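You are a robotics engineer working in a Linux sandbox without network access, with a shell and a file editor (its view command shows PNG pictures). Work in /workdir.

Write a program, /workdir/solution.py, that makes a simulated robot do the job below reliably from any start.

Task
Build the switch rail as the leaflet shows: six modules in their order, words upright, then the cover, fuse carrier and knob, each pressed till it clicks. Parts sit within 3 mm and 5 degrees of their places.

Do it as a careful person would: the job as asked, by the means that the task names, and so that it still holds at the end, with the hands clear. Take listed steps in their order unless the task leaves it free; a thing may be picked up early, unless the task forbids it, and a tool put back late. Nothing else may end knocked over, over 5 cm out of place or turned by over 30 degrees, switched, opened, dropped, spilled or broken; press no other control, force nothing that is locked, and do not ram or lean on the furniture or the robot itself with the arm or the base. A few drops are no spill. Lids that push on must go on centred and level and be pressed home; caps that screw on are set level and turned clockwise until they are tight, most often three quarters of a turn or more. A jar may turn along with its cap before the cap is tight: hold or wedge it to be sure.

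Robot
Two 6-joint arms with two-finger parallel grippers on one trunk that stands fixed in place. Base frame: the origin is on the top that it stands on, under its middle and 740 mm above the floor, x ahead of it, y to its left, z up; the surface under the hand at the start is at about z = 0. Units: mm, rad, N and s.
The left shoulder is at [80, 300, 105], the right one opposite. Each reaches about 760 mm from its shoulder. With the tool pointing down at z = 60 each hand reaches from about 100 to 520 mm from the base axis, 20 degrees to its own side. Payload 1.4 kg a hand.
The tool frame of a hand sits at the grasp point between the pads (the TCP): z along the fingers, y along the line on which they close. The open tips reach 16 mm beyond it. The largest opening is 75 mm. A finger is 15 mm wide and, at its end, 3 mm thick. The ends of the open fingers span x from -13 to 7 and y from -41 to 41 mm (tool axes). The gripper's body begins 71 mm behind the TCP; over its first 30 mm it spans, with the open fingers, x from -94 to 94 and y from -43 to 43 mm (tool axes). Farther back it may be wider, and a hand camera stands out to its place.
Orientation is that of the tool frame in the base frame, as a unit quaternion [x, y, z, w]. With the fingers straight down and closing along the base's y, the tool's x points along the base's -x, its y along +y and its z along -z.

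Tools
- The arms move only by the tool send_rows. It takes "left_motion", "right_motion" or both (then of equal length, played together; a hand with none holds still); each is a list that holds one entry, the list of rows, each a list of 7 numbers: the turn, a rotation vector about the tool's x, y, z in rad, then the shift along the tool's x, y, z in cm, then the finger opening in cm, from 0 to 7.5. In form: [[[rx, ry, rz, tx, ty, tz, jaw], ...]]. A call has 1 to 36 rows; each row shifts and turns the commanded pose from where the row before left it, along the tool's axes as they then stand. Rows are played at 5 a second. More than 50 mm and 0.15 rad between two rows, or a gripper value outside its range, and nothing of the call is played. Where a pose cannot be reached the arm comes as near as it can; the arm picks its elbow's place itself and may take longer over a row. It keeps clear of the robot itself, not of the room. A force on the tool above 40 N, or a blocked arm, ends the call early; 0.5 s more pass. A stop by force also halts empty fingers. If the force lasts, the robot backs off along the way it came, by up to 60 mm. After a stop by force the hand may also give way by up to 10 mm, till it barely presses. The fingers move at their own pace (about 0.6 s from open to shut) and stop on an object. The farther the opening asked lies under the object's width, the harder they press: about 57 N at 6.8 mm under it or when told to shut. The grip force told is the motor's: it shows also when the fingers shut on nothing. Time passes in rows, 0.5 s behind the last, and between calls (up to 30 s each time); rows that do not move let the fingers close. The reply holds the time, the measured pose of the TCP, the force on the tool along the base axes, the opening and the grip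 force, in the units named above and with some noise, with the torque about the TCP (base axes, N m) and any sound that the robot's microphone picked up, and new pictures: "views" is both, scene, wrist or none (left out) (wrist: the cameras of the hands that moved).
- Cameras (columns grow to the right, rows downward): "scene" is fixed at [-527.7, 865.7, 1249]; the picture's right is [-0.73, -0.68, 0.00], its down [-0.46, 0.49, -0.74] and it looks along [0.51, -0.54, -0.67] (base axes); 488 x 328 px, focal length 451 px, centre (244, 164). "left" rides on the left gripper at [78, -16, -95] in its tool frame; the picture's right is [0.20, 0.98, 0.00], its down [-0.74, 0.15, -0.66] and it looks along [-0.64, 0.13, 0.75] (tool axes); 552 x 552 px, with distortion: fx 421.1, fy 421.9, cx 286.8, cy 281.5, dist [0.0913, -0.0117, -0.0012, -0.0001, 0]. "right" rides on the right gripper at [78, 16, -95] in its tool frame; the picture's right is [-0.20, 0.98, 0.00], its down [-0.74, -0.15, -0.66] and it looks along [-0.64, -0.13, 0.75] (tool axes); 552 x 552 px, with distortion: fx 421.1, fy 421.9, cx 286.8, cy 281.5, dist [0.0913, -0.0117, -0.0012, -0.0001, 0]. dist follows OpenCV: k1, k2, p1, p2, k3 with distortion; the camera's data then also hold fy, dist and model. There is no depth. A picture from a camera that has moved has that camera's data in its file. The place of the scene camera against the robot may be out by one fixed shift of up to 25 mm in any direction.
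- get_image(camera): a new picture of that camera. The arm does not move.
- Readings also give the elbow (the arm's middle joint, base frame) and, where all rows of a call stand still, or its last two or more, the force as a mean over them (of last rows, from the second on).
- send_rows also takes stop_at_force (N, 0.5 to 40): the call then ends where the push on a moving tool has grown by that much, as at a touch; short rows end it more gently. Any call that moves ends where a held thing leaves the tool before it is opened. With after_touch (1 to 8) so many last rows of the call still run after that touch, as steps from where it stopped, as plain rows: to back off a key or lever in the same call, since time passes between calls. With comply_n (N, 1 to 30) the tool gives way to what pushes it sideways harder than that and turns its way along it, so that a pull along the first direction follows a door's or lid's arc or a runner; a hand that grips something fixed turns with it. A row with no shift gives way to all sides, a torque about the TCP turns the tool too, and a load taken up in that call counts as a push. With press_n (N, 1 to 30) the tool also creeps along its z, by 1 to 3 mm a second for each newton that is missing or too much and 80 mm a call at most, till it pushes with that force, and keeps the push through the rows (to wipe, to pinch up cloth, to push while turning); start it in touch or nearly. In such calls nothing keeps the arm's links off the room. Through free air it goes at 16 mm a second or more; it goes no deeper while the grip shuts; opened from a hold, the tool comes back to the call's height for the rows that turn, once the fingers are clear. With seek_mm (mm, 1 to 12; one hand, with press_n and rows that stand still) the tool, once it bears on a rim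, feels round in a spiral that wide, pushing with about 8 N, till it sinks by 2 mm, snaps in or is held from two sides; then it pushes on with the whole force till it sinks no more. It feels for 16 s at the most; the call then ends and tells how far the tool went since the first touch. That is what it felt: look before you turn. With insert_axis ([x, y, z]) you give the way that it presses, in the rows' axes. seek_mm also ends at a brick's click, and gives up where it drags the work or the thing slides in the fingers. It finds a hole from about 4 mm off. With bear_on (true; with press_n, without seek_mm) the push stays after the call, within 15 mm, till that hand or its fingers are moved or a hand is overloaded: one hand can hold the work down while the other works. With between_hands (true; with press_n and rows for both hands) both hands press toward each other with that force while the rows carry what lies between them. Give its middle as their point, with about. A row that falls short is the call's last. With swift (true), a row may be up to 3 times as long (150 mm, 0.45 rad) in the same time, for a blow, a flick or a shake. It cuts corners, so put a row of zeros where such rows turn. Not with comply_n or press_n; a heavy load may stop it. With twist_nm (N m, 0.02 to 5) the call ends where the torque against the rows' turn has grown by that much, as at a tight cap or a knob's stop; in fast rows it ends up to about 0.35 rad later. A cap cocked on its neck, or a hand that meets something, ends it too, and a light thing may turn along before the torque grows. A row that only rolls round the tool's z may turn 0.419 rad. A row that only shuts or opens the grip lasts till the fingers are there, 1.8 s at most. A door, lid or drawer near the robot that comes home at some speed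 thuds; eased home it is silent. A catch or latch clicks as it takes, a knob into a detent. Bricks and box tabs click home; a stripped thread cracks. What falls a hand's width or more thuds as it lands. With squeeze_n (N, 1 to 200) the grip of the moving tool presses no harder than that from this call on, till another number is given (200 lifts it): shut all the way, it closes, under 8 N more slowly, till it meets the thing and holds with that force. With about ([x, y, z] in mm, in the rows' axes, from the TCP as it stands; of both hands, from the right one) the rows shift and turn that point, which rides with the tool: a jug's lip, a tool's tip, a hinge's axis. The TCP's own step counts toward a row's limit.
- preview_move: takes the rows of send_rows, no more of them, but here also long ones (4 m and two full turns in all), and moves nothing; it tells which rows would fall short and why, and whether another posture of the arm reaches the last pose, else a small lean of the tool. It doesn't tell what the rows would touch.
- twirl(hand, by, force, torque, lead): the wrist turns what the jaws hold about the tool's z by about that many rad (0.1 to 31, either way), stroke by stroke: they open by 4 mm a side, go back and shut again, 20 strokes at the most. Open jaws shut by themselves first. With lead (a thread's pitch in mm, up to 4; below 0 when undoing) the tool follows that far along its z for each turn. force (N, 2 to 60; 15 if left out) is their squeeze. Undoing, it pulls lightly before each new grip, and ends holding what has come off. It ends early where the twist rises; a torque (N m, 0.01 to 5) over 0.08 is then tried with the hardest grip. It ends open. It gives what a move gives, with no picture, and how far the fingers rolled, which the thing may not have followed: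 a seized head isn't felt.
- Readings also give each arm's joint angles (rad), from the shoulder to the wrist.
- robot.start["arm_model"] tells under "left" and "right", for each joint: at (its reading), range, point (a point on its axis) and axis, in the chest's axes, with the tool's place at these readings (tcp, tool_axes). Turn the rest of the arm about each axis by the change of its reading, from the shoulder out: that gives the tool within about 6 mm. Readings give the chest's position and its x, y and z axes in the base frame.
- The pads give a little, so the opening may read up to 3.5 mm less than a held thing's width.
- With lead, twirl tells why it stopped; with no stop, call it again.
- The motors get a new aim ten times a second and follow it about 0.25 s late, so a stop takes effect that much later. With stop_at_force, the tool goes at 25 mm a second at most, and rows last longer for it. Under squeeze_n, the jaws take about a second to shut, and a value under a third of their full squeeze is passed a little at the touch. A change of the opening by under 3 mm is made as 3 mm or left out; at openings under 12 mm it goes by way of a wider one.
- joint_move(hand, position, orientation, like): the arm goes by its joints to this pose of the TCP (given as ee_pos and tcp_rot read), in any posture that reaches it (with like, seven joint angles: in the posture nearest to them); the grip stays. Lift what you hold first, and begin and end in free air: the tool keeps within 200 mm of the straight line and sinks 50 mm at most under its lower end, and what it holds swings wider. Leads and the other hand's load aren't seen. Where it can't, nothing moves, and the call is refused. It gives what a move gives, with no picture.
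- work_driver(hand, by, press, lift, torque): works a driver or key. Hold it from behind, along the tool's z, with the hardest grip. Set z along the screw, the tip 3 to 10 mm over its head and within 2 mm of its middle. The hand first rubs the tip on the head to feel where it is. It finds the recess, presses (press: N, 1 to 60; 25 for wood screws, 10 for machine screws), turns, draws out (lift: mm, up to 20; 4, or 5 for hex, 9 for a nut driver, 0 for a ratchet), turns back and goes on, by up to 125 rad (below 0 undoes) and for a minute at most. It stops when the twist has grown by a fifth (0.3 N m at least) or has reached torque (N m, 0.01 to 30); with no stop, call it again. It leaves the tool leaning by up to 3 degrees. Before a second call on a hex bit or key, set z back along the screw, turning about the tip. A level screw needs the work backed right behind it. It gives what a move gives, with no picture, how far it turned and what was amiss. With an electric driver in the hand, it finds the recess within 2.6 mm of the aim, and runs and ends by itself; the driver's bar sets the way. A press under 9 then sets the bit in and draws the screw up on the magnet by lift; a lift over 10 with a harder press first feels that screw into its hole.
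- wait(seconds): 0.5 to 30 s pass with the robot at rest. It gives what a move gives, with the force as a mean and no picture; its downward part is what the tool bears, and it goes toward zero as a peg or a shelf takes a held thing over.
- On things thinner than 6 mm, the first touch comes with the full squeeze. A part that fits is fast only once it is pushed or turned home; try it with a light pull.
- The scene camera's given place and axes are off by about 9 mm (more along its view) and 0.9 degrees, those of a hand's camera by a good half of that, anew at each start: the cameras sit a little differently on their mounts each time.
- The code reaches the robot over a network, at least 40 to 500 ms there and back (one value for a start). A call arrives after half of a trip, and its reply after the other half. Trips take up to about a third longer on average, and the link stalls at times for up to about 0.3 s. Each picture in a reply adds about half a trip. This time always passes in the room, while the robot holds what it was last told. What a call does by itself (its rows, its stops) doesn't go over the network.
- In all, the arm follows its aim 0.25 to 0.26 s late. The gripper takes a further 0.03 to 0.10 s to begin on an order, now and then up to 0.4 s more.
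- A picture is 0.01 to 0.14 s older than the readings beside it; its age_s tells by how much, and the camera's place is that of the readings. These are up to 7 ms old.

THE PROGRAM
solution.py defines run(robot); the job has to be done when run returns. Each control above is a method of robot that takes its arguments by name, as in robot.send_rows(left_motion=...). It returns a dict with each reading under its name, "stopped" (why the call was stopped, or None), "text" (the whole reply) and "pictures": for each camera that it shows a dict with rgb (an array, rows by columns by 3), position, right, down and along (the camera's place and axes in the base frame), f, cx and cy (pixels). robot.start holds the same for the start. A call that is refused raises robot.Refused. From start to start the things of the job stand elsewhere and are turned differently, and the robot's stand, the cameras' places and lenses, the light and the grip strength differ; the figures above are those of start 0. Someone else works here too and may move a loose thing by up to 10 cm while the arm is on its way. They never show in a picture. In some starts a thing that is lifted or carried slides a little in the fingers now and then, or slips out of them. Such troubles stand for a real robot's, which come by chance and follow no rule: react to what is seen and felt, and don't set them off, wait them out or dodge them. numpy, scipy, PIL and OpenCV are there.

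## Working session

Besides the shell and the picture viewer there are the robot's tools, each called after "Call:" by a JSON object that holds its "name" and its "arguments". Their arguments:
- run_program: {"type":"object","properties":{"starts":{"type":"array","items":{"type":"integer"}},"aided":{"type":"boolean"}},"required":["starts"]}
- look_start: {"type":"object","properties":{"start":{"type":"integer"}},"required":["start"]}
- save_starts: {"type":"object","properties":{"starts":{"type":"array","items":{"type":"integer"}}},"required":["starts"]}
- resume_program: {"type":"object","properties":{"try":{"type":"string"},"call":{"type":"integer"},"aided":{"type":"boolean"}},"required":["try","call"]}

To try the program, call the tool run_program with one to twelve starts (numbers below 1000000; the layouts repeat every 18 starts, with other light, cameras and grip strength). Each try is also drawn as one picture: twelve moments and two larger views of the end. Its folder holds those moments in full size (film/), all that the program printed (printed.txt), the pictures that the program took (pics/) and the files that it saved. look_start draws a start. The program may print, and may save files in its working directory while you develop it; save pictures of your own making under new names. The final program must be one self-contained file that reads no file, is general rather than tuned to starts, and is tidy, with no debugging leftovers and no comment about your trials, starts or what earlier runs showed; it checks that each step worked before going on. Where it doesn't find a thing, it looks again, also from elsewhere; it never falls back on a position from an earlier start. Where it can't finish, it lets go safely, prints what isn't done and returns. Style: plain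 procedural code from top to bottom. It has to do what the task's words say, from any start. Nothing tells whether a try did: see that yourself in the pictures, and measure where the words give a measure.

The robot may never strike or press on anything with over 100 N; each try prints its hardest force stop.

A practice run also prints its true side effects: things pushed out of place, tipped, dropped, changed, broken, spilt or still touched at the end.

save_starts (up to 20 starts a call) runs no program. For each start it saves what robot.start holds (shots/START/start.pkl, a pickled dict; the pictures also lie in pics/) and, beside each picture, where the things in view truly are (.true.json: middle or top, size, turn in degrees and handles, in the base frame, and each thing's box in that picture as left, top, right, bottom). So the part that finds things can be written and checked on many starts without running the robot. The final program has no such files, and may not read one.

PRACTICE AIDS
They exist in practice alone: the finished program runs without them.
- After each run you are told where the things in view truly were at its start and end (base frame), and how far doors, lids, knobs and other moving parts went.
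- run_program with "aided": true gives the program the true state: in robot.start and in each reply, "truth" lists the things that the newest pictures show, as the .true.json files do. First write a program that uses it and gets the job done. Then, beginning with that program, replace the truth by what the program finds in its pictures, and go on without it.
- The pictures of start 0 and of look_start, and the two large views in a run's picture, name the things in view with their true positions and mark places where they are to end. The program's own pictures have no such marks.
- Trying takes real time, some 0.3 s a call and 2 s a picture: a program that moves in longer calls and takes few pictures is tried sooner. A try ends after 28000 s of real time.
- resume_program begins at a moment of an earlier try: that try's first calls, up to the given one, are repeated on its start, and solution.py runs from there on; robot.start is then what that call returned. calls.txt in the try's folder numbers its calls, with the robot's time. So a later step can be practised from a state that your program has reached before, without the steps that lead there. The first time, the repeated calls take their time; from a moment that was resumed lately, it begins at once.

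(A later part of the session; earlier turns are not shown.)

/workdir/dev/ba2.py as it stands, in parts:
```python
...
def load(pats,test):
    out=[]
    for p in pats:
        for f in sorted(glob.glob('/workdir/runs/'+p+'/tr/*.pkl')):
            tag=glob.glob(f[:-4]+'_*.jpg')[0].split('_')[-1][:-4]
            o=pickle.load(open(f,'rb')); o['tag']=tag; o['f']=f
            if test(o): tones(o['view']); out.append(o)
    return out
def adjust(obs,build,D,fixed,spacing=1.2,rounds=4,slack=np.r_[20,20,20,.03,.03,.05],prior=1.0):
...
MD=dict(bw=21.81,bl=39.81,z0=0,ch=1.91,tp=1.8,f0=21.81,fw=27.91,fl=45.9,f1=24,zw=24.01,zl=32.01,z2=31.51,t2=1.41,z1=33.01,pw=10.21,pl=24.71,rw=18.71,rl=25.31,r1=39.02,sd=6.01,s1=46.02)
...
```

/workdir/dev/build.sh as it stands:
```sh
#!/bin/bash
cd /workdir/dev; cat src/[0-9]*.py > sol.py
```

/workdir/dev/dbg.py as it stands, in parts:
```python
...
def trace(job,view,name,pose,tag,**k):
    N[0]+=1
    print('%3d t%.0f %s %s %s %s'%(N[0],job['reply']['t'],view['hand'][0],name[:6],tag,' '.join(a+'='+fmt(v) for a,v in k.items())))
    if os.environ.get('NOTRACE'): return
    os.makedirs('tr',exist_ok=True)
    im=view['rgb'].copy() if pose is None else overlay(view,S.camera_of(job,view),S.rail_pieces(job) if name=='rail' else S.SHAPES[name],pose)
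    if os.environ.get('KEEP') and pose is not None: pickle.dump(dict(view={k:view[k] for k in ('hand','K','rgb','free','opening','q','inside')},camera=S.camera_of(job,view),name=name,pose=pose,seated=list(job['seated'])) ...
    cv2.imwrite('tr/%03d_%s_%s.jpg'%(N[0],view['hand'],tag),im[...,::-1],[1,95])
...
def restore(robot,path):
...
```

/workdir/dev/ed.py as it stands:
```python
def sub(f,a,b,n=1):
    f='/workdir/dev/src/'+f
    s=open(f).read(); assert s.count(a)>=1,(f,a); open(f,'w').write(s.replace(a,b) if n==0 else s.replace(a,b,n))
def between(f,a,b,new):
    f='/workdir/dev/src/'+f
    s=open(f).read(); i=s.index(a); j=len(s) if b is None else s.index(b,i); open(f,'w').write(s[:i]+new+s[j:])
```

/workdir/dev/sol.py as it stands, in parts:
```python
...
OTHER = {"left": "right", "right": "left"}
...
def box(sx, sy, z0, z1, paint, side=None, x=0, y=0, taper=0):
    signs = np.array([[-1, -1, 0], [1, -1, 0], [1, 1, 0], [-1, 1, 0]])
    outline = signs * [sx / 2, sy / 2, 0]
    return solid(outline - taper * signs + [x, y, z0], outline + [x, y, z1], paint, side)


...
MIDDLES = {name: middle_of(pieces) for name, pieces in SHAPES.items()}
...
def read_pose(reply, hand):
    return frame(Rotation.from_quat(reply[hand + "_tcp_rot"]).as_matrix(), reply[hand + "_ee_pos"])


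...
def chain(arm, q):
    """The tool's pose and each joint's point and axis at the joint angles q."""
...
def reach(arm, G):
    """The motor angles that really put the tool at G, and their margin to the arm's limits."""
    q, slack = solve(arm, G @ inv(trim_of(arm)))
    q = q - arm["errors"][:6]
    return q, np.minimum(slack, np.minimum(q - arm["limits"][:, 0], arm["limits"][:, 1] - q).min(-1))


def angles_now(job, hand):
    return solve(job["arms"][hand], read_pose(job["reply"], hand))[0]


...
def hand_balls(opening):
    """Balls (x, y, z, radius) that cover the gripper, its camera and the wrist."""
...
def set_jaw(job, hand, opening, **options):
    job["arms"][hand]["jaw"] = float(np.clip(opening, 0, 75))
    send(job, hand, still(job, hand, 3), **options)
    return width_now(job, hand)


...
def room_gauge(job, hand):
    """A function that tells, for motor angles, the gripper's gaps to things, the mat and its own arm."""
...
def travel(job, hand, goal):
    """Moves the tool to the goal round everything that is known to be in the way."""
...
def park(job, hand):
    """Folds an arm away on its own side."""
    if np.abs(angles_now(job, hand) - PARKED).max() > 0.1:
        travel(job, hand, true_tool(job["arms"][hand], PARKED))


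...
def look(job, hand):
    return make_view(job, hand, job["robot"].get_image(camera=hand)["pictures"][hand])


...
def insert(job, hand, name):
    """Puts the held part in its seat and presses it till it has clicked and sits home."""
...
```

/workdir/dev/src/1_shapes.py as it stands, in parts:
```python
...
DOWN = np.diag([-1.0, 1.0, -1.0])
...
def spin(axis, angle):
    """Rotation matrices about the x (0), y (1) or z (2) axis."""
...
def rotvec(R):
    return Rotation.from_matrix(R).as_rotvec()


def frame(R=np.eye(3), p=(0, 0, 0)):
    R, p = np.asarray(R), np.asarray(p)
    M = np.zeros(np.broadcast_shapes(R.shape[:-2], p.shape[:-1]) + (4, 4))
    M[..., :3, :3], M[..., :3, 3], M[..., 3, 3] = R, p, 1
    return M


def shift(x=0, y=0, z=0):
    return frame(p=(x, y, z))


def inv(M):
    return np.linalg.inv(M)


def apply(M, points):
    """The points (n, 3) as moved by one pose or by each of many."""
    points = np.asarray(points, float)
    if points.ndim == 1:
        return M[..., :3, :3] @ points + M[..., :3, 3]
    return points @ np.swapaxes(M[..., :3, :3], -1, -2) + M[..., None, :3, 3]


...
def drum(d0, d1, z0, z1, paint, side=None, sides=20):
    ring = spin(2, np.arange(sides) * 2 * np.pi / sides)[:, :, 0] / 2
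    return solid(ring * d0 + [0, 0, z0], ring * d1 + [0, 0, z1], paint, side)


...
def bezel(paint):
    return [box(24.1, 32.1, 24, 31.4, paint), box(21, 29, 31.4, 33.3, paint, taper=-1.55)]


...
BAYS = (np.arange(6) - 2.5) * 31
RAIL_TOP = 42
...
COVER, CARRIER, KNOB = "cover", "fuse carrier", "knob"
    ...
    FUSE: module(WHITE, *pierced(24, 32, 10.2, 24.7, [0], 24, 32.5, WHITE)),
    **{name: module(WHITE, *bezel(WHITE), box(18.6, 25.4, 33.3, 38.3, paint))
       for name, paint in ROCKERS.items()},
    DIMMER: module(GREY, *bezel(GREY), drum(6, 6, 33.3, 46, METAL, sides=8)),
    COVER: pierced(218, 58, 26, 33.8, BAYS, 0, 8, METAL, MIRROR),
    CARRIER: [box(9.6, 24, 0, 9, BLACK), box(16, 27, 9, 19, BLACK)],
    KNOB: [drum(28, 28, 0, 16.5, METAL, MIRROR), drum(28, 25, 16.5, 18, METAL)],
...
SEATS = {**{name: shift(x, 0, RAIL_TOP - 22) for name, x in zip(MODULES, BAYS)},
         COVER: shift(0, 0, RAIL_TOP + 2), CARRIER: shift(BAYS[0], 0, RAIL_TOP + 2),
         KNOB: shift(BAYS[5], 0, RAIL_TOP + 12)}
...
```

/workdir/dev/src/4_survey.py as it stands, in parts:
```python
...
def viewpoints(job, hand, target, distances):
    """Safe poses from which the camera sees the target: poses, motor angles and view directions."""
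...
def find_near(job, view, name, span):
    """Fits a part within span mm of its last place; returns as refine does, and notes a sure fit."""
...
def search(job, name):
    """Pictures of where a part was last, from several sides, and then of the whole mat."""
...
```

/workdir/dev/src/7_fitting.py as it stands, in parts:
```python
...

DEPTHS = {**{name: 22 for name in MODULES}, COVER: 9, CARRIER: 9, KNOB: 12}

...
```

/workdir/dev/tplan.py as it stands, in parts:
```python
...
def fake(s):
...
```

View /workdir/dev/v/a.png

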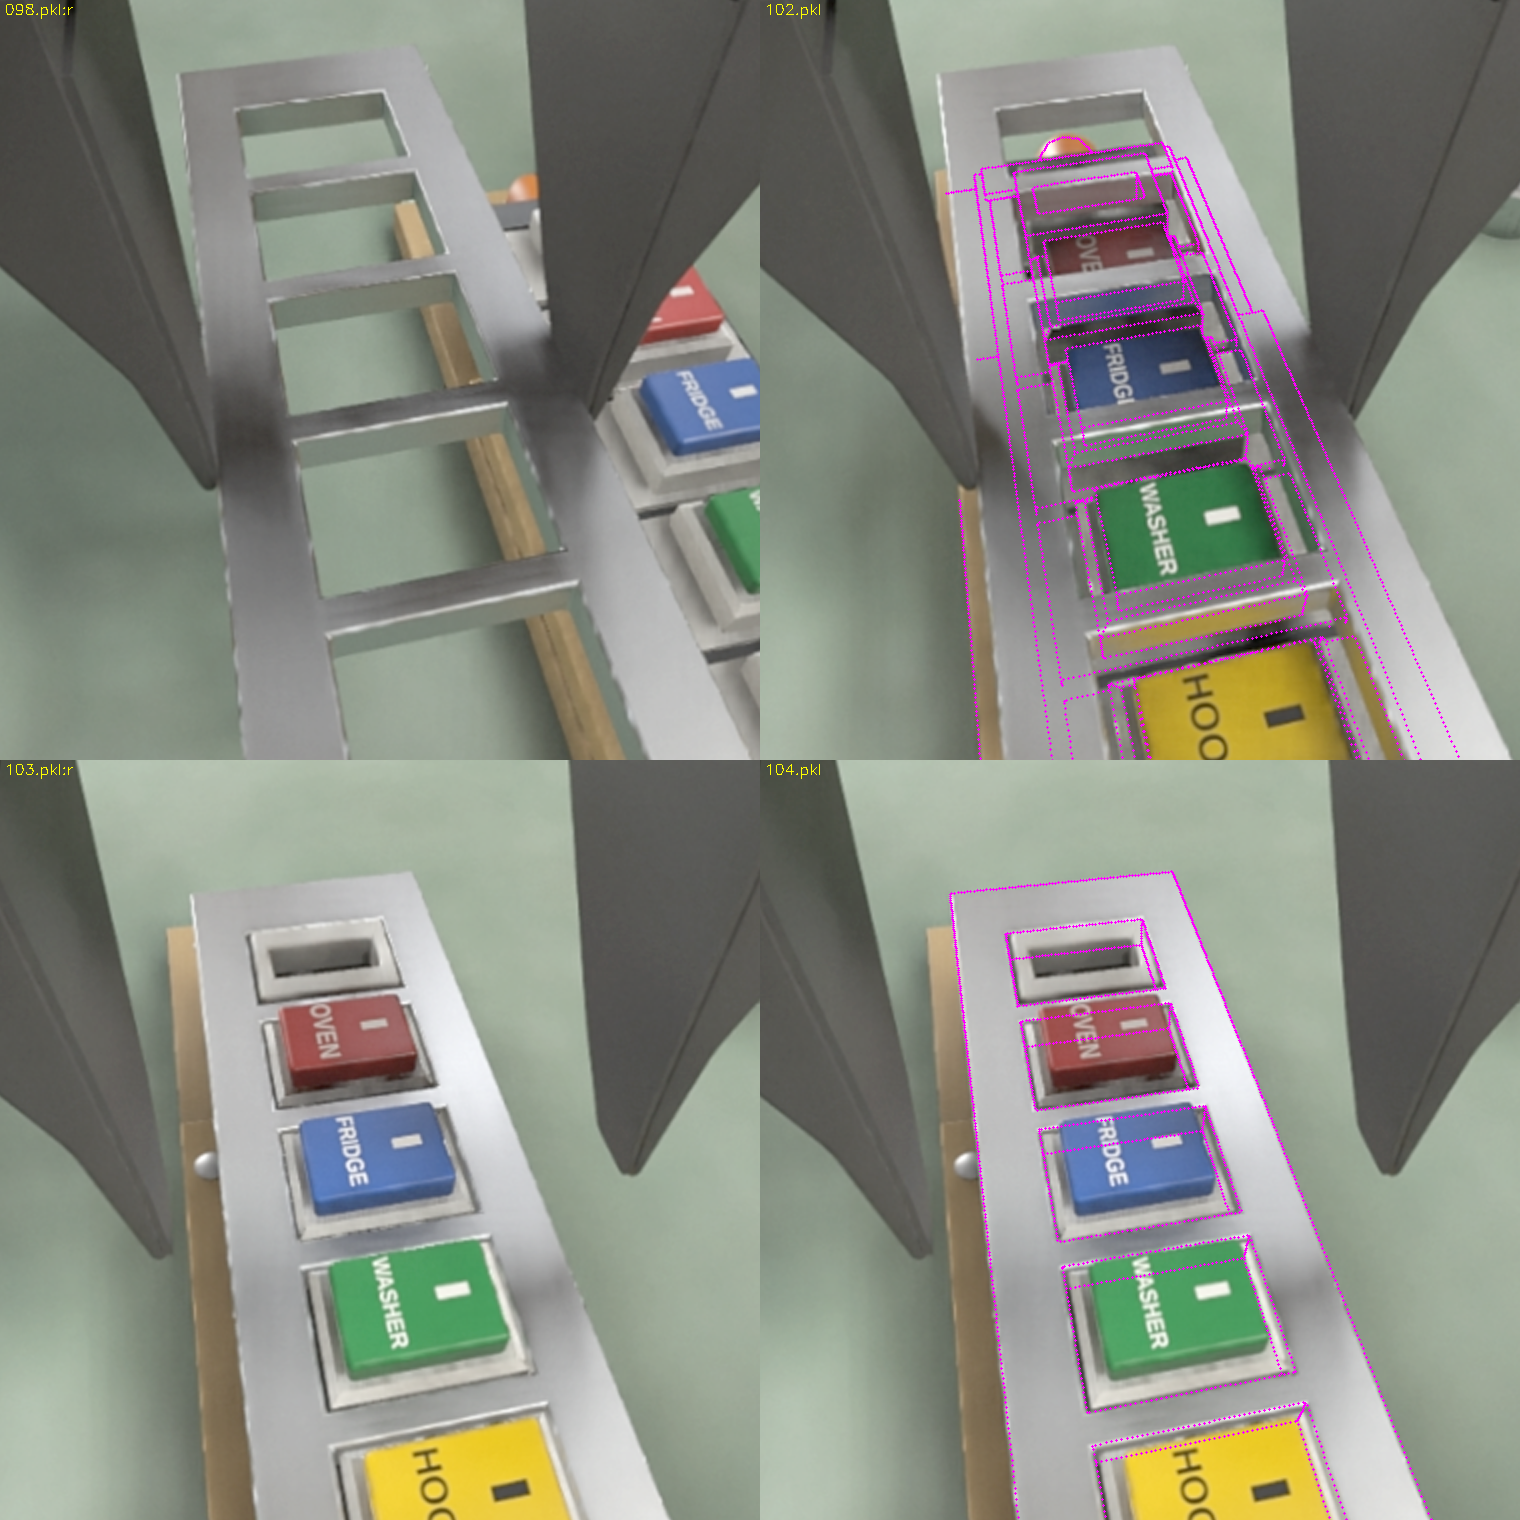

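```bash
cd /workdir; grep -v " spot " runs/020_start7/printed.txt | sed -n '/^114 /,$p' | cut -c1-190 | head -14; cd dev; cp v/a.png v/b.png
```

```text
114 t1021 l fuse c steady edges=0.61 moved=[-0.0 0.0 0.0 0.0 -0.0 -0.0] w=26.00
115 t1021 l rail rail ag=0.80 moved=[-0.2 -0.4 -1.5 -0.5 0.7 -0.3] part=[-2.5 0.6 37.6 1.4 -1.5 179.9]
116 t1024 l fuse c steady edges=0.61 moved=[0.0 0.0 0.0 0.0 -0.0 -0.0] w=26.00
117 t1024 l rail rail ag=0.84 moved=[0.3 0.4 -1.9 -0.6 0.5 -0.1] part=[1.4 -1.1 14.9 0.1 -0.2 179.9]
    probe [0. 0.] [-2.01  0.09 -0.92] [0.06, -0.29, 0.38]
    slid [-0.87 -0.42 -2.11]
    pressed 20 [301.01  51.65  73.89] [0.8, 0.2, 21.0]
    pressed 30 [299.52  54.21  67.9 ] [-1.0, 0.9, 28.1]
    down [-3.51 -1.42 -9.73  0.29  0.89 -0.53]
118 t1042 l rail rail ag=0.84 moved=[0.2 0.1 -1.1 -0.5 0.6 -0.1] part=[-0.3 0.0 -0.7 -0.1 -0.0 180.0]
119 t1042 l fuse c seat edges=0.33 off=[-0.0 0.0 0.8 0.0 0.0 -0.0]
SETBACK the fuse carrier is not in its seat
checkpoint sb2 t 1042.4
PLAN fuse carrier left 16 30 tilt 0 [299.23  44.15] -> (array([275., 210.]), np.float64(1.0)) c10.0
```

```bash
cd /workdir/dev; T=../runs/020_start7/tr; python3 zoom.py 4 3 62 $T/106.pkl:r $T/107.pkl $T/108.pkl:r $T/108.pkl  $T/111.pkl:r $T/111.pkl $T/116.pkl:r $T/119.pkl:r
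```

```text
(no output)
```

View /workdir/dev/v/a.png

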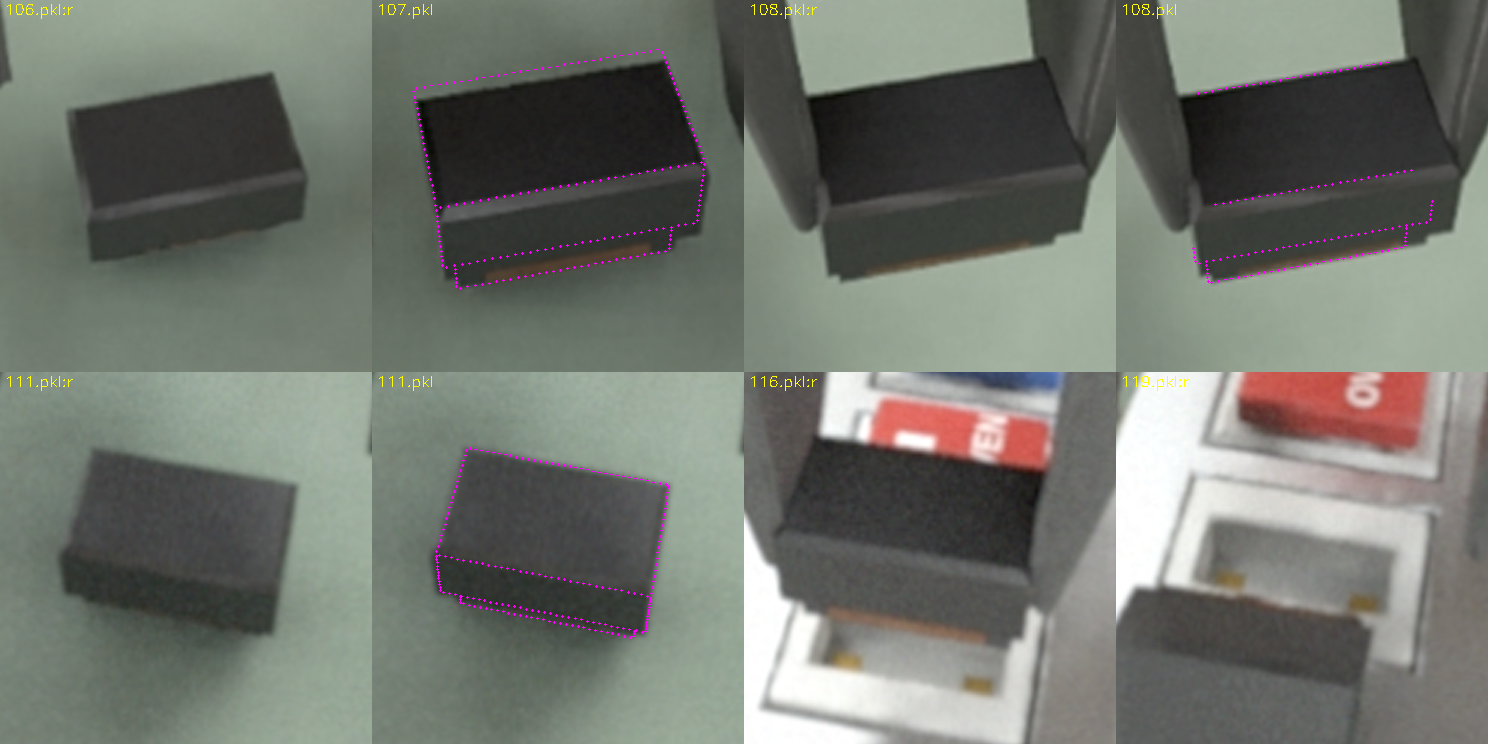

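```bash
cd /workdir
grep -m1 TEXT runs/020_start7/printed.txt | head -c 400; cat > solution.py <<'EOF'
import sys,os; sys.path.insert(0,'/workdir/dev'); os.environ['KEEP']='1'; os.environ['MAXSB']='5'
from dbg import *
def run(robot):
    job=restore(robot,'020_start7/c6'); job['floor']=10
    for name,hand in ((S.CARRIER,'right'),(S.KNOB,'left')):
        S.park(job,S.OTHER[hand]); S.set_jaw(job,hand,70)
        used=[]
        for k in range(7):
            G,q,b=S.viewpoints(job,hand,S.apply(job['loose'][name],S.MIDDLES[name]),(140,170,200))
            cost=abs(b[:,2]+(.3 if k<5 else .8))*3+np.linalg.norm(G[:,:3,3]-job['loose'][name][:3,3],axis=1)/80
            for u in used: cost+=3*np.exp((b@u-1)/.1)
            i=cost.argmin(); used.append(b[i])
            try: S.travel(job,hand,G[i])
            except S.Setback as e: print(e); continue
            v=S.look(job,hand); pose,sure,shown=S.find_near(job,v,name,10)
            trace(job,v,name,pose,'track',sure=sure,b=b[i])
    r=robot.preview_move(left_motion=[[[0,0,0,0,0,0,7]]]); print(r['text'][:300])
EOF
```

```text
    TEXT t: 356.7 left_ee_pos: [217.5, 145.1, 39.8] left_tcp_rot: [0.249, 0.91, -0.114, 0.311] left_wrist_force: [0.2, -0.2, -0.7] left_moment: [0.02, 0.01, 0.03] left_grip_width: 60.0 left_grip_force: 0.1 left_joint angles: [0.827, -0.646, 0.0, 2.7, 0.424, 1.702, 0.24
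```

Call:
{"name": "resume_program", "arguments": {"try": "020_start7", "call": 420}}

```text
start 7: the program ran to its end; ended at 1063 s after 37 calls; force stops 0; side effects: none; picture: runs/021_start7/film.png
truly, at the start (base frame, mm): white fuse module middle [390.0, -131.0, 17.0], turned 137.0 degrees; red oven module middle [145.0, -224.0, 14.0], turned 35.0 degrees; blue fridge module middle [235.0, 140.0, 14.0], turned -35.0 degrees; green washer module middle [140.0, -139.0, 14.0], turned 161.0 degrees; yellow hood module middle [401.0, 331.0, 14.0], turned -131.0 degrees; grey dimmer module middle [365.0, 52.0, 14.0], turned -39.0 degrees; switch rail cover middle [370.0, -268.0, 4.0], turned 173.0 degrees; black fuse carrier middle [350.0, -378.0, 10.0], turned -21.0 degrees; dimmer knob middle [436.0, 67.0, 9.0], turned -21.0 degrees; rail housing carton middle [515.0, 460.0, 30.0], turned -92.0 degrees; rail module carton middle [515.0, -540.0, 30.0], turned -88.0 degrees; switch rail leaflet middle [624.0, -40.0, 133.0], turned -90.0 degrees
truly, at the end (base frame, mm): white fuse module middle [300.0, 38.0, 37.0], turned -90.0 degrees; red oven module middle [300.0, 6.0, 40.0], turned -90.0 degrees; blue fridge module middle [300.0, -25.0, 40.0], turned -90.0 degrees; green washer module middle [300.0, -56.0, 40.0], turned -90.0 degrees; yellow hood module middle [300.0, -87.0, 40.0], turned -90.0 degrees; grey dimmer module middle [300.0, -118.0, 43.0], turned 90.0 degrees; switch rail cover middle [300.0, -40.0, 48.0], turned -90.0 degrees; black fuse carrier middle [350.0, -378.0, 10.0], turned -21.0 degrees; dimmer knob middle [436.0, 67.0, 9.0], turned -21.0 degrees; switch rail leaflet middle [624.0, -40.0, 133.0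], turned -90.0 degrees; rail module carton middle [515.0, -540.0, 30.0], turned -88.0 degrees; rail housing carton middle [515.0, 460.0, 30.0], turned -92.0 degrees
  1 t958 r fuse c track sure=0.90 b=[-0.3 -0.8 -0.6]
  2 t966 r fuse c track sure=0.67 b=[0.5 0.7 -0.6]
  3 t972 r fuse c track sure=0.74 b=[0.7 -0.5 -0.6]
  4 t976 r fuse c track sure=0.63 b=[0.9 0.0 -0.5]
  5 t982 r fuse c track sure=0.85 b=[-0.1 0.6 -0.8]
  6 t996 r fuse c track sure=0.85 b=[-0.6 -0.0 -0.8]
  7 t1001 r fuse c track sure=0.90 b=[0.2 -0.5 -0.8]
  8 t1016 l knob track sure=0.96 b=[-0.3 -0.8 -0.5]
  9 t1026 l knob track sure=0.92 b=[0.8 0.4 -0.5]
 10 t1031 l knob track sure=0.96 b=[0.6 -0.6 -0.5]
 11 t1038 l knob track sure=0.77 b=[0.3 0.8 -0.6]
 12 t1051 l knob track sure=0.78 b=[-0.3 0.1 -0.9]
 13 t1057 l knob track sure=0.82 b=[0.5 -0.2 -0.9]
 14 t1061 l knob track sure=0.80 b=[-0.4 -0.4 -0.8]
every row is in reach
```

```bash
cd /workdir/dev; T=../runs/021_start7/tr; python3 zoom.py 4 3 58 $T/001.pkl:r $T/002.pkl:r $T/003.pkl:r $T/004.pkl:r  $T/008.pkl:r $T/010.pkl $T/012.pkl:r $T/013.pkl; python3 -c "
from dbg import *
from tplan import fake
j=fake(7); print(j['arms']['left']['limits'], j['arms']['left']['points'], j['arms']['left']['signs'], j['arms']['right']['signs'])"
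```

```text
[[-2.58  3.02]
 [-1.54  2.06]
 [ 0.03  3.05]
 [-1.54  1.54]
 [ 0.03  3.11]
 [-2.06  2.06]] [[ 60.   300.2   64.  ]
 [ 80.   300.21 104.9 ]
 [ 79.97 300.13 368.91]
 [325.03 300.13 428.91]
 [364.52 300.16 354.93]
 [324.97 300.15 319.6 ]] [-1.  1.  1.  1.  1.  1.] [ 1.  1.  1.  1. -1. -1.]
```

View /workdir/dev/v/a.png

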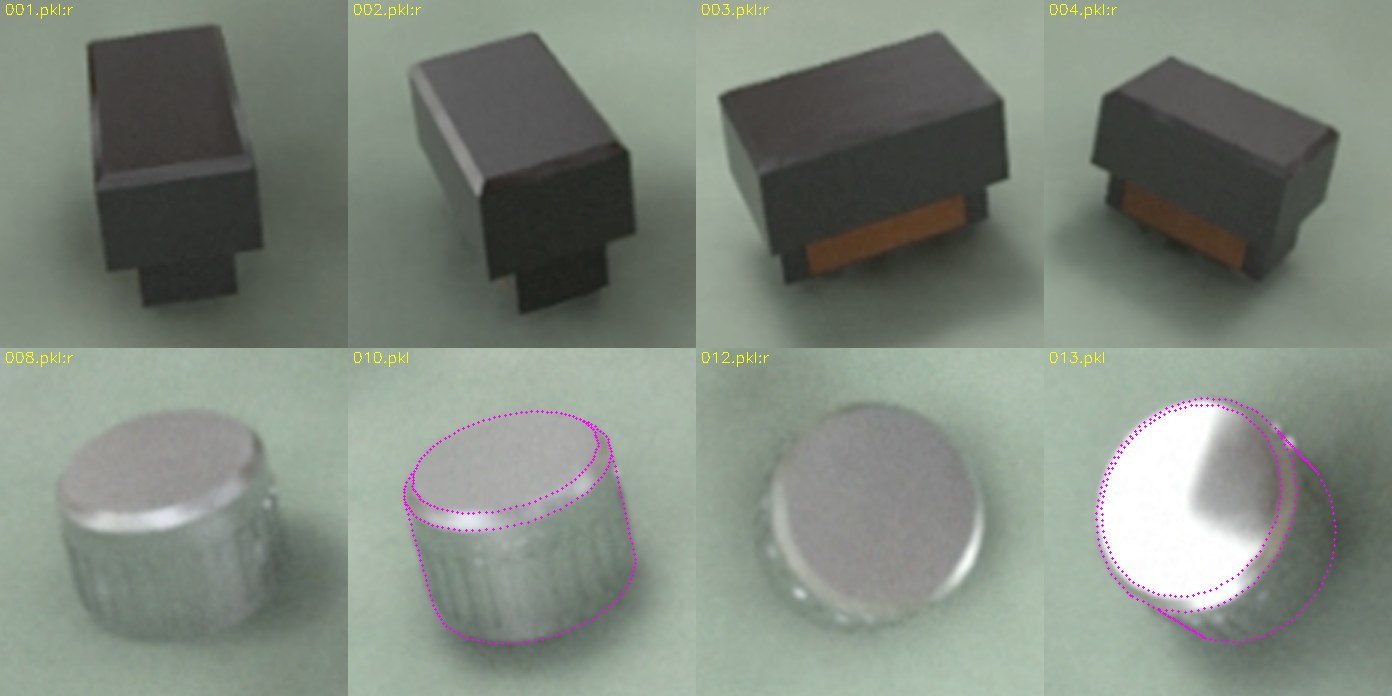

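```bash
cd /workdir/dev; cat > ba3.py <<'EOF'
from ba2 import *
def carrier(D,o):
    return [box(D['sw'],D['sl'],D['z0'],D['z1'],BLACK),box(D['cw'],D['cl'],D['z1'],D['z2'],BLACK),box(D['cw']-2*D['t'],D['cl']-2*D['t'],D['z2'],D['z3'],BLACK,taper=-D['t'])]
obs=load(['021_start7','020_start7'],lambda o:o['name']==S.CARRIER and o['tag']=='track' and o['pose'][2,3]<15); print(len(obs))
adjust(obs,carrier,dict(sw=9.61,sl=24.01,z0=0,z1=9.01,cw=16.01,cl=27.01,z2=17.81,t=1.21,z3=19),['cl','z3'],rounds=4,spacing=.8)
print([round(o['ag'],2) for o in obs], [round(o['pose'][2,3],1) for o in obs])
def knob(D,o): return [drum(D['d0'],D['d1'],D['z0'],D['z1'],METAL,MIRROR),drum(D['d1'],D['d2'],D['z1'],D['z2'],METAL)]
obs=load(['021_start7'],lambda o:o['name']==S.KNOB); print(len(obs))
adjust(obs,knob,dict(d0=28.01,d1=28.0,d2=25.01,z0=0,z1=16.51,z2=18),['d1','z2'],rounds=3,slack=np.r_[20,20,20,.005,.005,.001])
print([round(o['ag'],2) for o in obs], [round(o['pose'][2,3],1) for o in obs])
obs=load(['020_start7'],lambda o:o['name']==S.DIMMER and o['tag'] in('track','load')); print(len(obs))
D=dict(MD,z2=31.4,t2=1.55,z1=33.3,zw=24.1,zl=32.1,f0=21.7); adjust(obs,module,D,[k for k in D if k not in('sd','s1','z1','z2','t2','zw','zl')],rounds=3)
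print([round(o['ag'],2) for o in obs])
EOF
python3 ba3.py | cut -c1-260; T=../runs/020_start7/tr; ls $T | grep -n "08[0-9].*jpg" | tr '\n' ' '; python3 zoom.py 4 3 62 $T/081.pkl:r $T/083.pkl $T/086.pkl $T/094.pkl
```

```text
14
ag 0.836 sw=9.78 sl=24.16 z0=0.68 z1=8.10 cw=15.92 z2=17.98 t=1.10
ag 0.898 sw=9.83 sl=24.13 z0=1.06 z1=7.87 cw=15.90 z2=17.98 t=1.07
ag 0.927 sw=9.79 sl=24.11 z0=1.20 z1=7.81 cw=15.91 z2=17.99 t=1.08
ag 0.930 sw=9.79 sl=24.11 z0=1.27 z1=7.79 cw=15.91 z2=18.00 t=1.08
sd sw=0.18 sl=0.20 z0=0.13 z1=0.12 cw=0.06 z2=0.09 t=0.06
[np.float64(0.95), np.float64(0.8), np.float64(0.92), np.float64(0.85), np.float64(0.93), np.float64(0.96), np.float64(0.97), np.float64(0.99), np.float64(0.98), np.float64(0.9), np.float64(0.94), np.float64(0.91), np.float64(0.96), np.float64(0.96)] [np.float
7
ag 0.869 d0=28.25 d2=24.99 z0=0.41 z1=16.44
ag 0.870 d0=28.35 d2=24.99 z0=0.52 z1=16.43
ag 0.864 d0=28.39 d2=24.99 z0=0.55 z1=16.43
sd d0=0.30 d2=0.25 z0=0.22 z1=0.15
[np.float64(0.95), np.float64(0.98), np.float64(0.93), np.float64(0.79), np.float64(0.8), np.float64(0.8), np.float64(0.8)] [np.float64(-4.5), np.float64(-3.2), np.float64(-2.4), np.float64(-9.9), np.float64(-3.0), np.float64(-4.5), np.float64(-5.1)]
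14
ag 0.837 zw=24.07 zl=32.15 z2=31.47 t2=1.55 z1=33.08 sd=5.92 s1=45.88
ag 0.842 zw=24.06 zl=32.15 z2=31.48 t2=1.54 z1=33.03 sd=5.88 s1=45.70
ag 0.843 zw=24.02 zl=32.16 z2=31.46 t2=1.53 z1=33.03 sd=5.86 s1=45.50
sd zw=0.09 zl=0.07 z2=0.05 t2=0.05 z1=0.05 sd=0.10 s1=0.17
[np.float64(0.85), np.float64(0.86), np.float64(0.85), np.float64(0.83), np.float64(0.84), np.float64(0.83), np.float64(0.87), np.float64(0.8), np.float64(0.59), np.float64(0.9), np.float64(0.88), np.float64(0.88), np.float64(0.92), np.float64(0.89)]
160:080_left_track.jpg 162:081_left_track.jpg 164:082_left_track.jpg 166:083_left_load.jpg 168:084_left_track.jpg 170:085_right_track.jpg 172:086_right_track.jpg 174:087_right_track.jpg 176:088_right_load.jpg 178:089_right_steady.jpg 
```

View /workdir/dev/v/a.png

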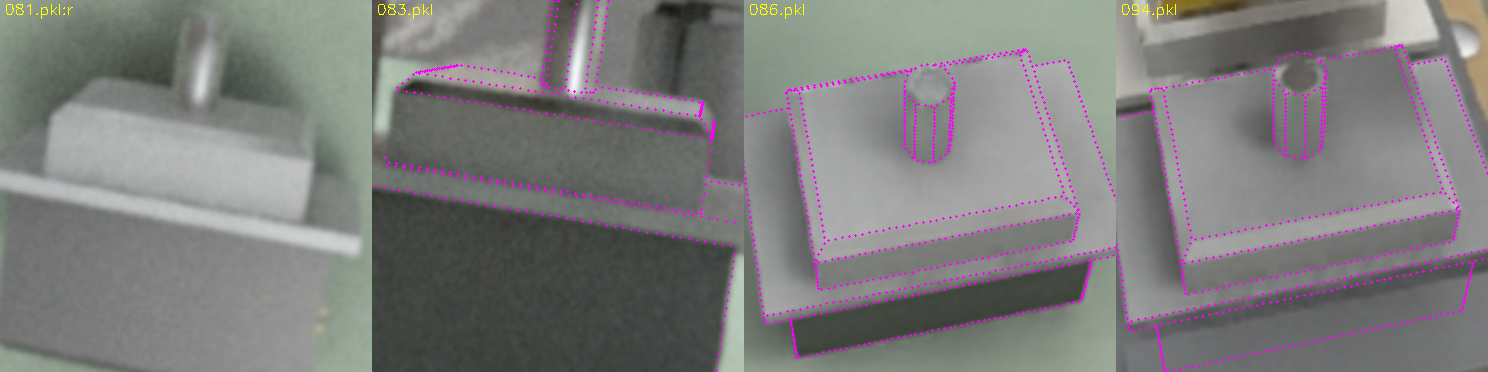

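```bash
cd /workdir/dev; python3 - <<'EOF'
from ed import *
f='1_shapes.py'
sub(f,"drum(6, 6, 33.3, 46, METAL, sides=8)","drum(5.9, 5.9, 33.1, 45.5, METAL, MIRROR, 12)")
sub(f,"box(21, 29, 31.4, 33.3,","box(21, 29, 31.4, 33.1,")
sub(f,"25.4, 33.3, 38.3","25.4, 33.1, 38.3")
sub(f,"    CARRIER: [box(9.6, 24, 0, 9, BLACK), box(16, 27, 9, 19, BLACK)],","""    CARRIER: [box(9.8, 24.1, 0, 1.3, BLACK, taper=1.3), box(9.8, 24.1, 1.3, 7.8, BLACK),
              box(15.9, 27, 7.8, 18, BLACK), box(13.7, 24.8, 18, 19, BLACK, taper=-1.1)],""")
sub(f,"CARRIER: shift(BAYS[0], 0, RAIL_TOP + 2)","CARRIER: shift(BAYS[0], 0, RAIL_TOP + 3)")
sub('7_fitting.py',"CARRIER: 9,","CARRIER: 8,")
EOF
./build.sh; cat > ../solution.py <<'EOF'
import sys,os; sys.path.insert(0,'/workdir/dev')
from dbg import *
def run(robot):
    job=restore(robot,'020_start7/c6'); rng=np.random.default_rng(1); out=[]
    hand='right'; arm=job['arms'][hand]
    S.travel(job,hand,S.frame(S.DOWN,(300,-280,100)))
    A=S.read_pose(job['reply'],hand); n=6000
    R=S.spin(2,rng.uniform(-np.pi,np.pi,n))@S.DOWN@S.spin(1,rng.uniform(-.85,.85,n))
    G=S.frame(R,np.c_[rng.uniform(60,400,n),rng.uniform(-560,200,n),rng.uniform(15,70,n)])
    q,m=S.reach(arm,G); job['loose']={}; job['furniture']=[]; job['rail']=None; job['floor']=-20
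    room=S.room_gauge(job,hand)(q)
    ok=np.flatnonzero((m>.01)&(room.min(1)>-4)&((room[:,[0,2]].min(1)<45)|(q[:,2]>2.45)))[:330]
    for i in ok:
        path=np.linspace(S.angles_now(job,hand),q[i],9)[1:]; P=S.chain(arm,path)[0]; rows=[]; B=A
        for C in P: D=S.inv(B)@C; rows.append([*S.rotvec(D[:3,:3]),*D[:3,3]/10,6.0]); B=C
        t=robot.preview_move(right_motion=[[[float(v) for v in r] for r in rows]])['text']
        out.append((q[i],G[i],room[i],t))
    pickle.dump((arm,out),open('pre.pkl','wb'))
    print(len(out),sum('every row' in o[3] for o in out))
    for o in [o for o in out if 'every row' not in o[3]][:5]: print(o[0],o[2],o[3][:300])
EOF
```

```text
(no output)
```

Call:
{"name": "resume_program", "arguments": {"try": "020_start7", "call": 420}}

```text
start 7: the program ran to its end; ended at 1086 s after 331 calls; force stops 0; side effects: none; picture: runs/022_start7/film.png
truly, at the start (base frame, mm): white fuse module middle [390.0, -131.0, 17.0], turned 137.0 degrees; red oven module middle [145.0, -224.0, 14.0], turned 35.0 degrees; blue fridge module middle [235.0, 140.0, 14.0], turned -35.0 degrees; green washer module middle [140.0, -139.0, 14.0], turned 161.0 degrees; yellow hood module middle [401.0, 331.0, 14.0], turned -131.0 degrees; grey dimmer module middle [365.0, 52.0, 14.0], turned -39.0 degrees; switch rail cover middle [370.0, -268.0, 4.0], turned 173.0 degrees; black fuse carrier middle [350.0, -378.0, 10.0], turned -21.0 degrees; dimmer knob middle [436.0, 67.0, 9.0], turned -21.0 degrees; rail housing carton middle [515.0, 460.0, 30.0], turned -92.0 degrees; rail module carton middle [515.0, -540.0, 30.0], turned -88.0 degrees; switch rail leaflet middle [624.0, -40.0, 133.0], turned -90.0 degrees
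truly, at the end (base frame, mm): blue fridge module middle [300.0, -25.0, 40.0], turned -90.0 degrees; green washer module middle [300.0, -56.0, 40.0], turned -90.0 degrees; yellow hood module middle [300.0, -87.0, 40.0], turned -90.0 degrees; grey dimmer module middle [300.0, -118.0, 43.0], turned 90.0 degrees; switch rail cover middle [300.0, -40.0, 48.0], turned -90.0 degrees; black fuse carrier middle [350.0, -378.0, 10.0], turned -21.0 degrees; dimmer knob middle [436.0, 67.0, 9.0], turned -21.0 degrees; rail housing carton middle [515.0, 460.0, 30.0], turned -92.0 degrees; rail module carton middle [515.0, -540.0, 30.0], turned -88.0 degrees; switch rail leaflet middle [624.0, -40.0, 133.0], turned -90.0 degrees
330 302
[-2.22  0.17  2.36  1.32  1.21  0.43] [18.38 55.71  0.95] right hand would fall short: row 6, 7, 8 (row 6: the arm would meet the robot's body; short by 17.0 mm and 0.227 rad; no clear posture reaches the last pose from here)
[1.24 0.68 1.68 0.47 0.82 2.04] [ -2.53  19.1  249.85] right hand would fall short: row 8 (row 8: the arm would meet the robot's body; short by 6.0 mm and 0.017 rad; no clear posture reaches the last pose from here; it does with the tool turned by [-0.14, 0.122, 0.192] rad about the base axes)
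[-0.8  -0.66  2.73  0.54  1.15 -0.58] [ 5.2  29.34 14.56] right hand would fall short: row 6, 7, 8 (row 6: the arm would meet the robot's body; short by 6.0 mm and 0.035 rad; no clear posture reaches the last pose from here; it does with the tool turned by [0.035, 0.262, 0.0] rad about the base axes)
[ 1.56  0.72  1.2   1.19  1.65 -2.03] [  7.78  39.03 189.98] right hand would fall short: row 8 (row 8: the arm would meet the robot's body; short by 16.0 mm and 0.07 rad; no clear posture reaches the last pose from here)
[-1.44 -0.    2.41  1.17  1.37  0.45] [ 5.8  33.8   3.57] right hand would fall short: row 7, 8 (row 7: the arm would meet the robot's body; short by 4.0 mm and 0.052 rad; no clear posture reaches the last pose from here)
```

```bash
cd /workdir/dev; cat > t13.py <<'EOF'
from dbg import *
import re
arm,out=pickle.load(open('../runs/022_start7/pre.pkl','rb'))
def seg(P,a,b):
    d=b-a; t=np.clip(((P-a)@d)/(d@d),0,1); return np.linalg.norm(P-a-t[:,None]*d,axis=1)
balls=S.hand_balls(60); rows=[]
for q,G,room,t in out:
    T,J,_=S.chain(arm,q); P=S.apply(T,balls[:,:3])
    mast=(np.hypot(*P[:,:2].T)-balls[:,3]); 
    base=seg(P,np.array([60,-300,0]),np.array([60,-300,105]))-balls[:,3]
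    up=seg(P,J[1],J[2])-balls[:,3]
    bad=bool(re.search(r'8 \(row',t)); sh=re.search(r'short by ([\d.]+)',t)
    rows.append((bad,mast.min(),base.min(),up.min(),q[2],q[0],q[1],mast.argmin(),base.argmin(),up.argmin(),float(sh.group(1)) if sh else 0,room[0],room[2]))
rows=np.array(rows); np.set_printoptions(precision=1)
print(len(balls)); print(rows[rows[:,0]==1][:,1:][np.argsort(rows[rows[:,0]==1][:,1])])
g=rows[rows[:,0]==0]
for k,n in ((1,'mast'),(2,'base'),(3,'up')): print(n,np.sort(g[:,k])[:16])
print(np.sort(g[:,4])[-12:].round(2).tolist())
EOF
python3 t13.py
```

```text
111
[[ 53.   76.6  54.8   2.4   1.5  -0.2 110.  105.  105.   17.   -2.5   1.3]
 [ 56.6 367.6 182.7   1.3   1.7   0.7 110.  110.  110.   45.    2.8 202.8]
 [ 64.2 380.9 182.3   1.2   1.7   0.7 110.   93.  110.   65.    4.3 205.4]
 [ 70.6  83.7  66.4   2.6   1.6  -0.4 110.   93.   93.   22.   16.    6.9]
 [ 75.9 367.1 177.8   1.2   1.6   0.7 110.   93.  110.   16.    7.8 190. ]
 [ 78.8 322.6 206.2   1.7   1.4   0.5 110.  107.  110.    7.   10.3 238. ]
 [ 81.4  82.9  41.5   2.2   1.2   0.4 110.    7.  107.    3.   -1.    0.4]
 [ 88.3  65.2  53.9   2.7   2.4  -0.3 102.   97.  101.   17.   12.    1.8]
 [ 89.1 369.7 178.    1.2   1.4   0.7  93.  105.  110.    7.   14.6 184.5]
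 [ 89.4 371.5 176.6   1.2   1.5   0.8 102.  102.  110.   19.   10.6 190.8]
 [106.7  42.3  24.4   2.8   2.   -0.5  98.  110.  110.   20.   -0.5  -0.2]
 [122.5  87.   65.7   2.4   0.9  -0.1 105.  102.  102.   19.   22.9  13.4]
 [125.8 395.3 171.7   1.    1.3   0.9 102.   98.  110.   28.   10.  168. ]
 [128.8 334.  210.1   1.7   1.2   0.7 102.  110.  110.    6.   -2.5 249.9]
 [139.   72.   52.9   2.5   0.6  -0.1 107.  102.  102.   19.   10.9  -3.9]
 [152.2  64.1  51.7   2.7   0.3  -0.3 106.   94.   98.    7.    2.6  -2.5]
 [159.9 411.7 176.1   0.9   1.2   1.  102.  110.  110.   17.   -3.4 171. ]
 [160.3  84.1  58.7   2.4   0.6   0.2 105.   66.  106.   25.    4.6  11.5]
 [163.7  52.2  48.6   2.7   0.9  -0.6 110.  107.  107.   12.   -2.9  -3.4]
 [291.   34.9  16.8   2.9  -2.2  -0.5 110.  110.  110.   36.   -1.3   3.2]
 [336.4  55.2  51.8   2.7  -0.8  -0.7 110.  107.  107.    6.    5.2  14.6]
 [344.1  69.3  58.9   2.8  -1.   -0.7 110.  107.  110.   21.   13.8  29.4]
 [350.7  73.4  43.5   2.4  -1.4  -0.  106.    1.  106.    4.    5.8   3.6]
 [359.6  73.5  49.9   2.4  -2.2   0.2 102.   66.  106.   17.   18.4   0.9]
 [368.   75.   44.2   2.3  -0.6   0.2 105.   31.  107.    7.   13.    3.1]
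 [369.4  72.1  60.7   2.7  -1.3  -0.2 102.   94.   94.   10.   18.4  11. ]
 [377.9  72.   61.6   2.6  -1.2  -0.5 107.  107.  107.   13.   24.1  20.9]
 [390.4  92.5  74.8   2.6  -1.5  -0.2 110.   94.   94.    8.   22.4  22.1]]
mast [50.  50.2 51.  52.1 52.4 53.3 53.4 53.6 54.2 54.5 54.5 55.  55.3 55.6 55.7 56.7]
base [56.9 61.6 63.7 66.7 67.4 69.5 69.8 69.9 70.  70.1 70.1 71.1 71.5 72.2 72.3 72.6]
up [42.7 43.2 44.8 45.4 47.5 47.7 48.7 48.9 49.3 50.1 51.2 51.4 51.8 51.8 52.3 52.4]
[2.63, 2.64, 2.64, 2.66, 2.68, 2.68, 2.69, 2.71, 2.73, 2.76, 2.76, 2.8]
```

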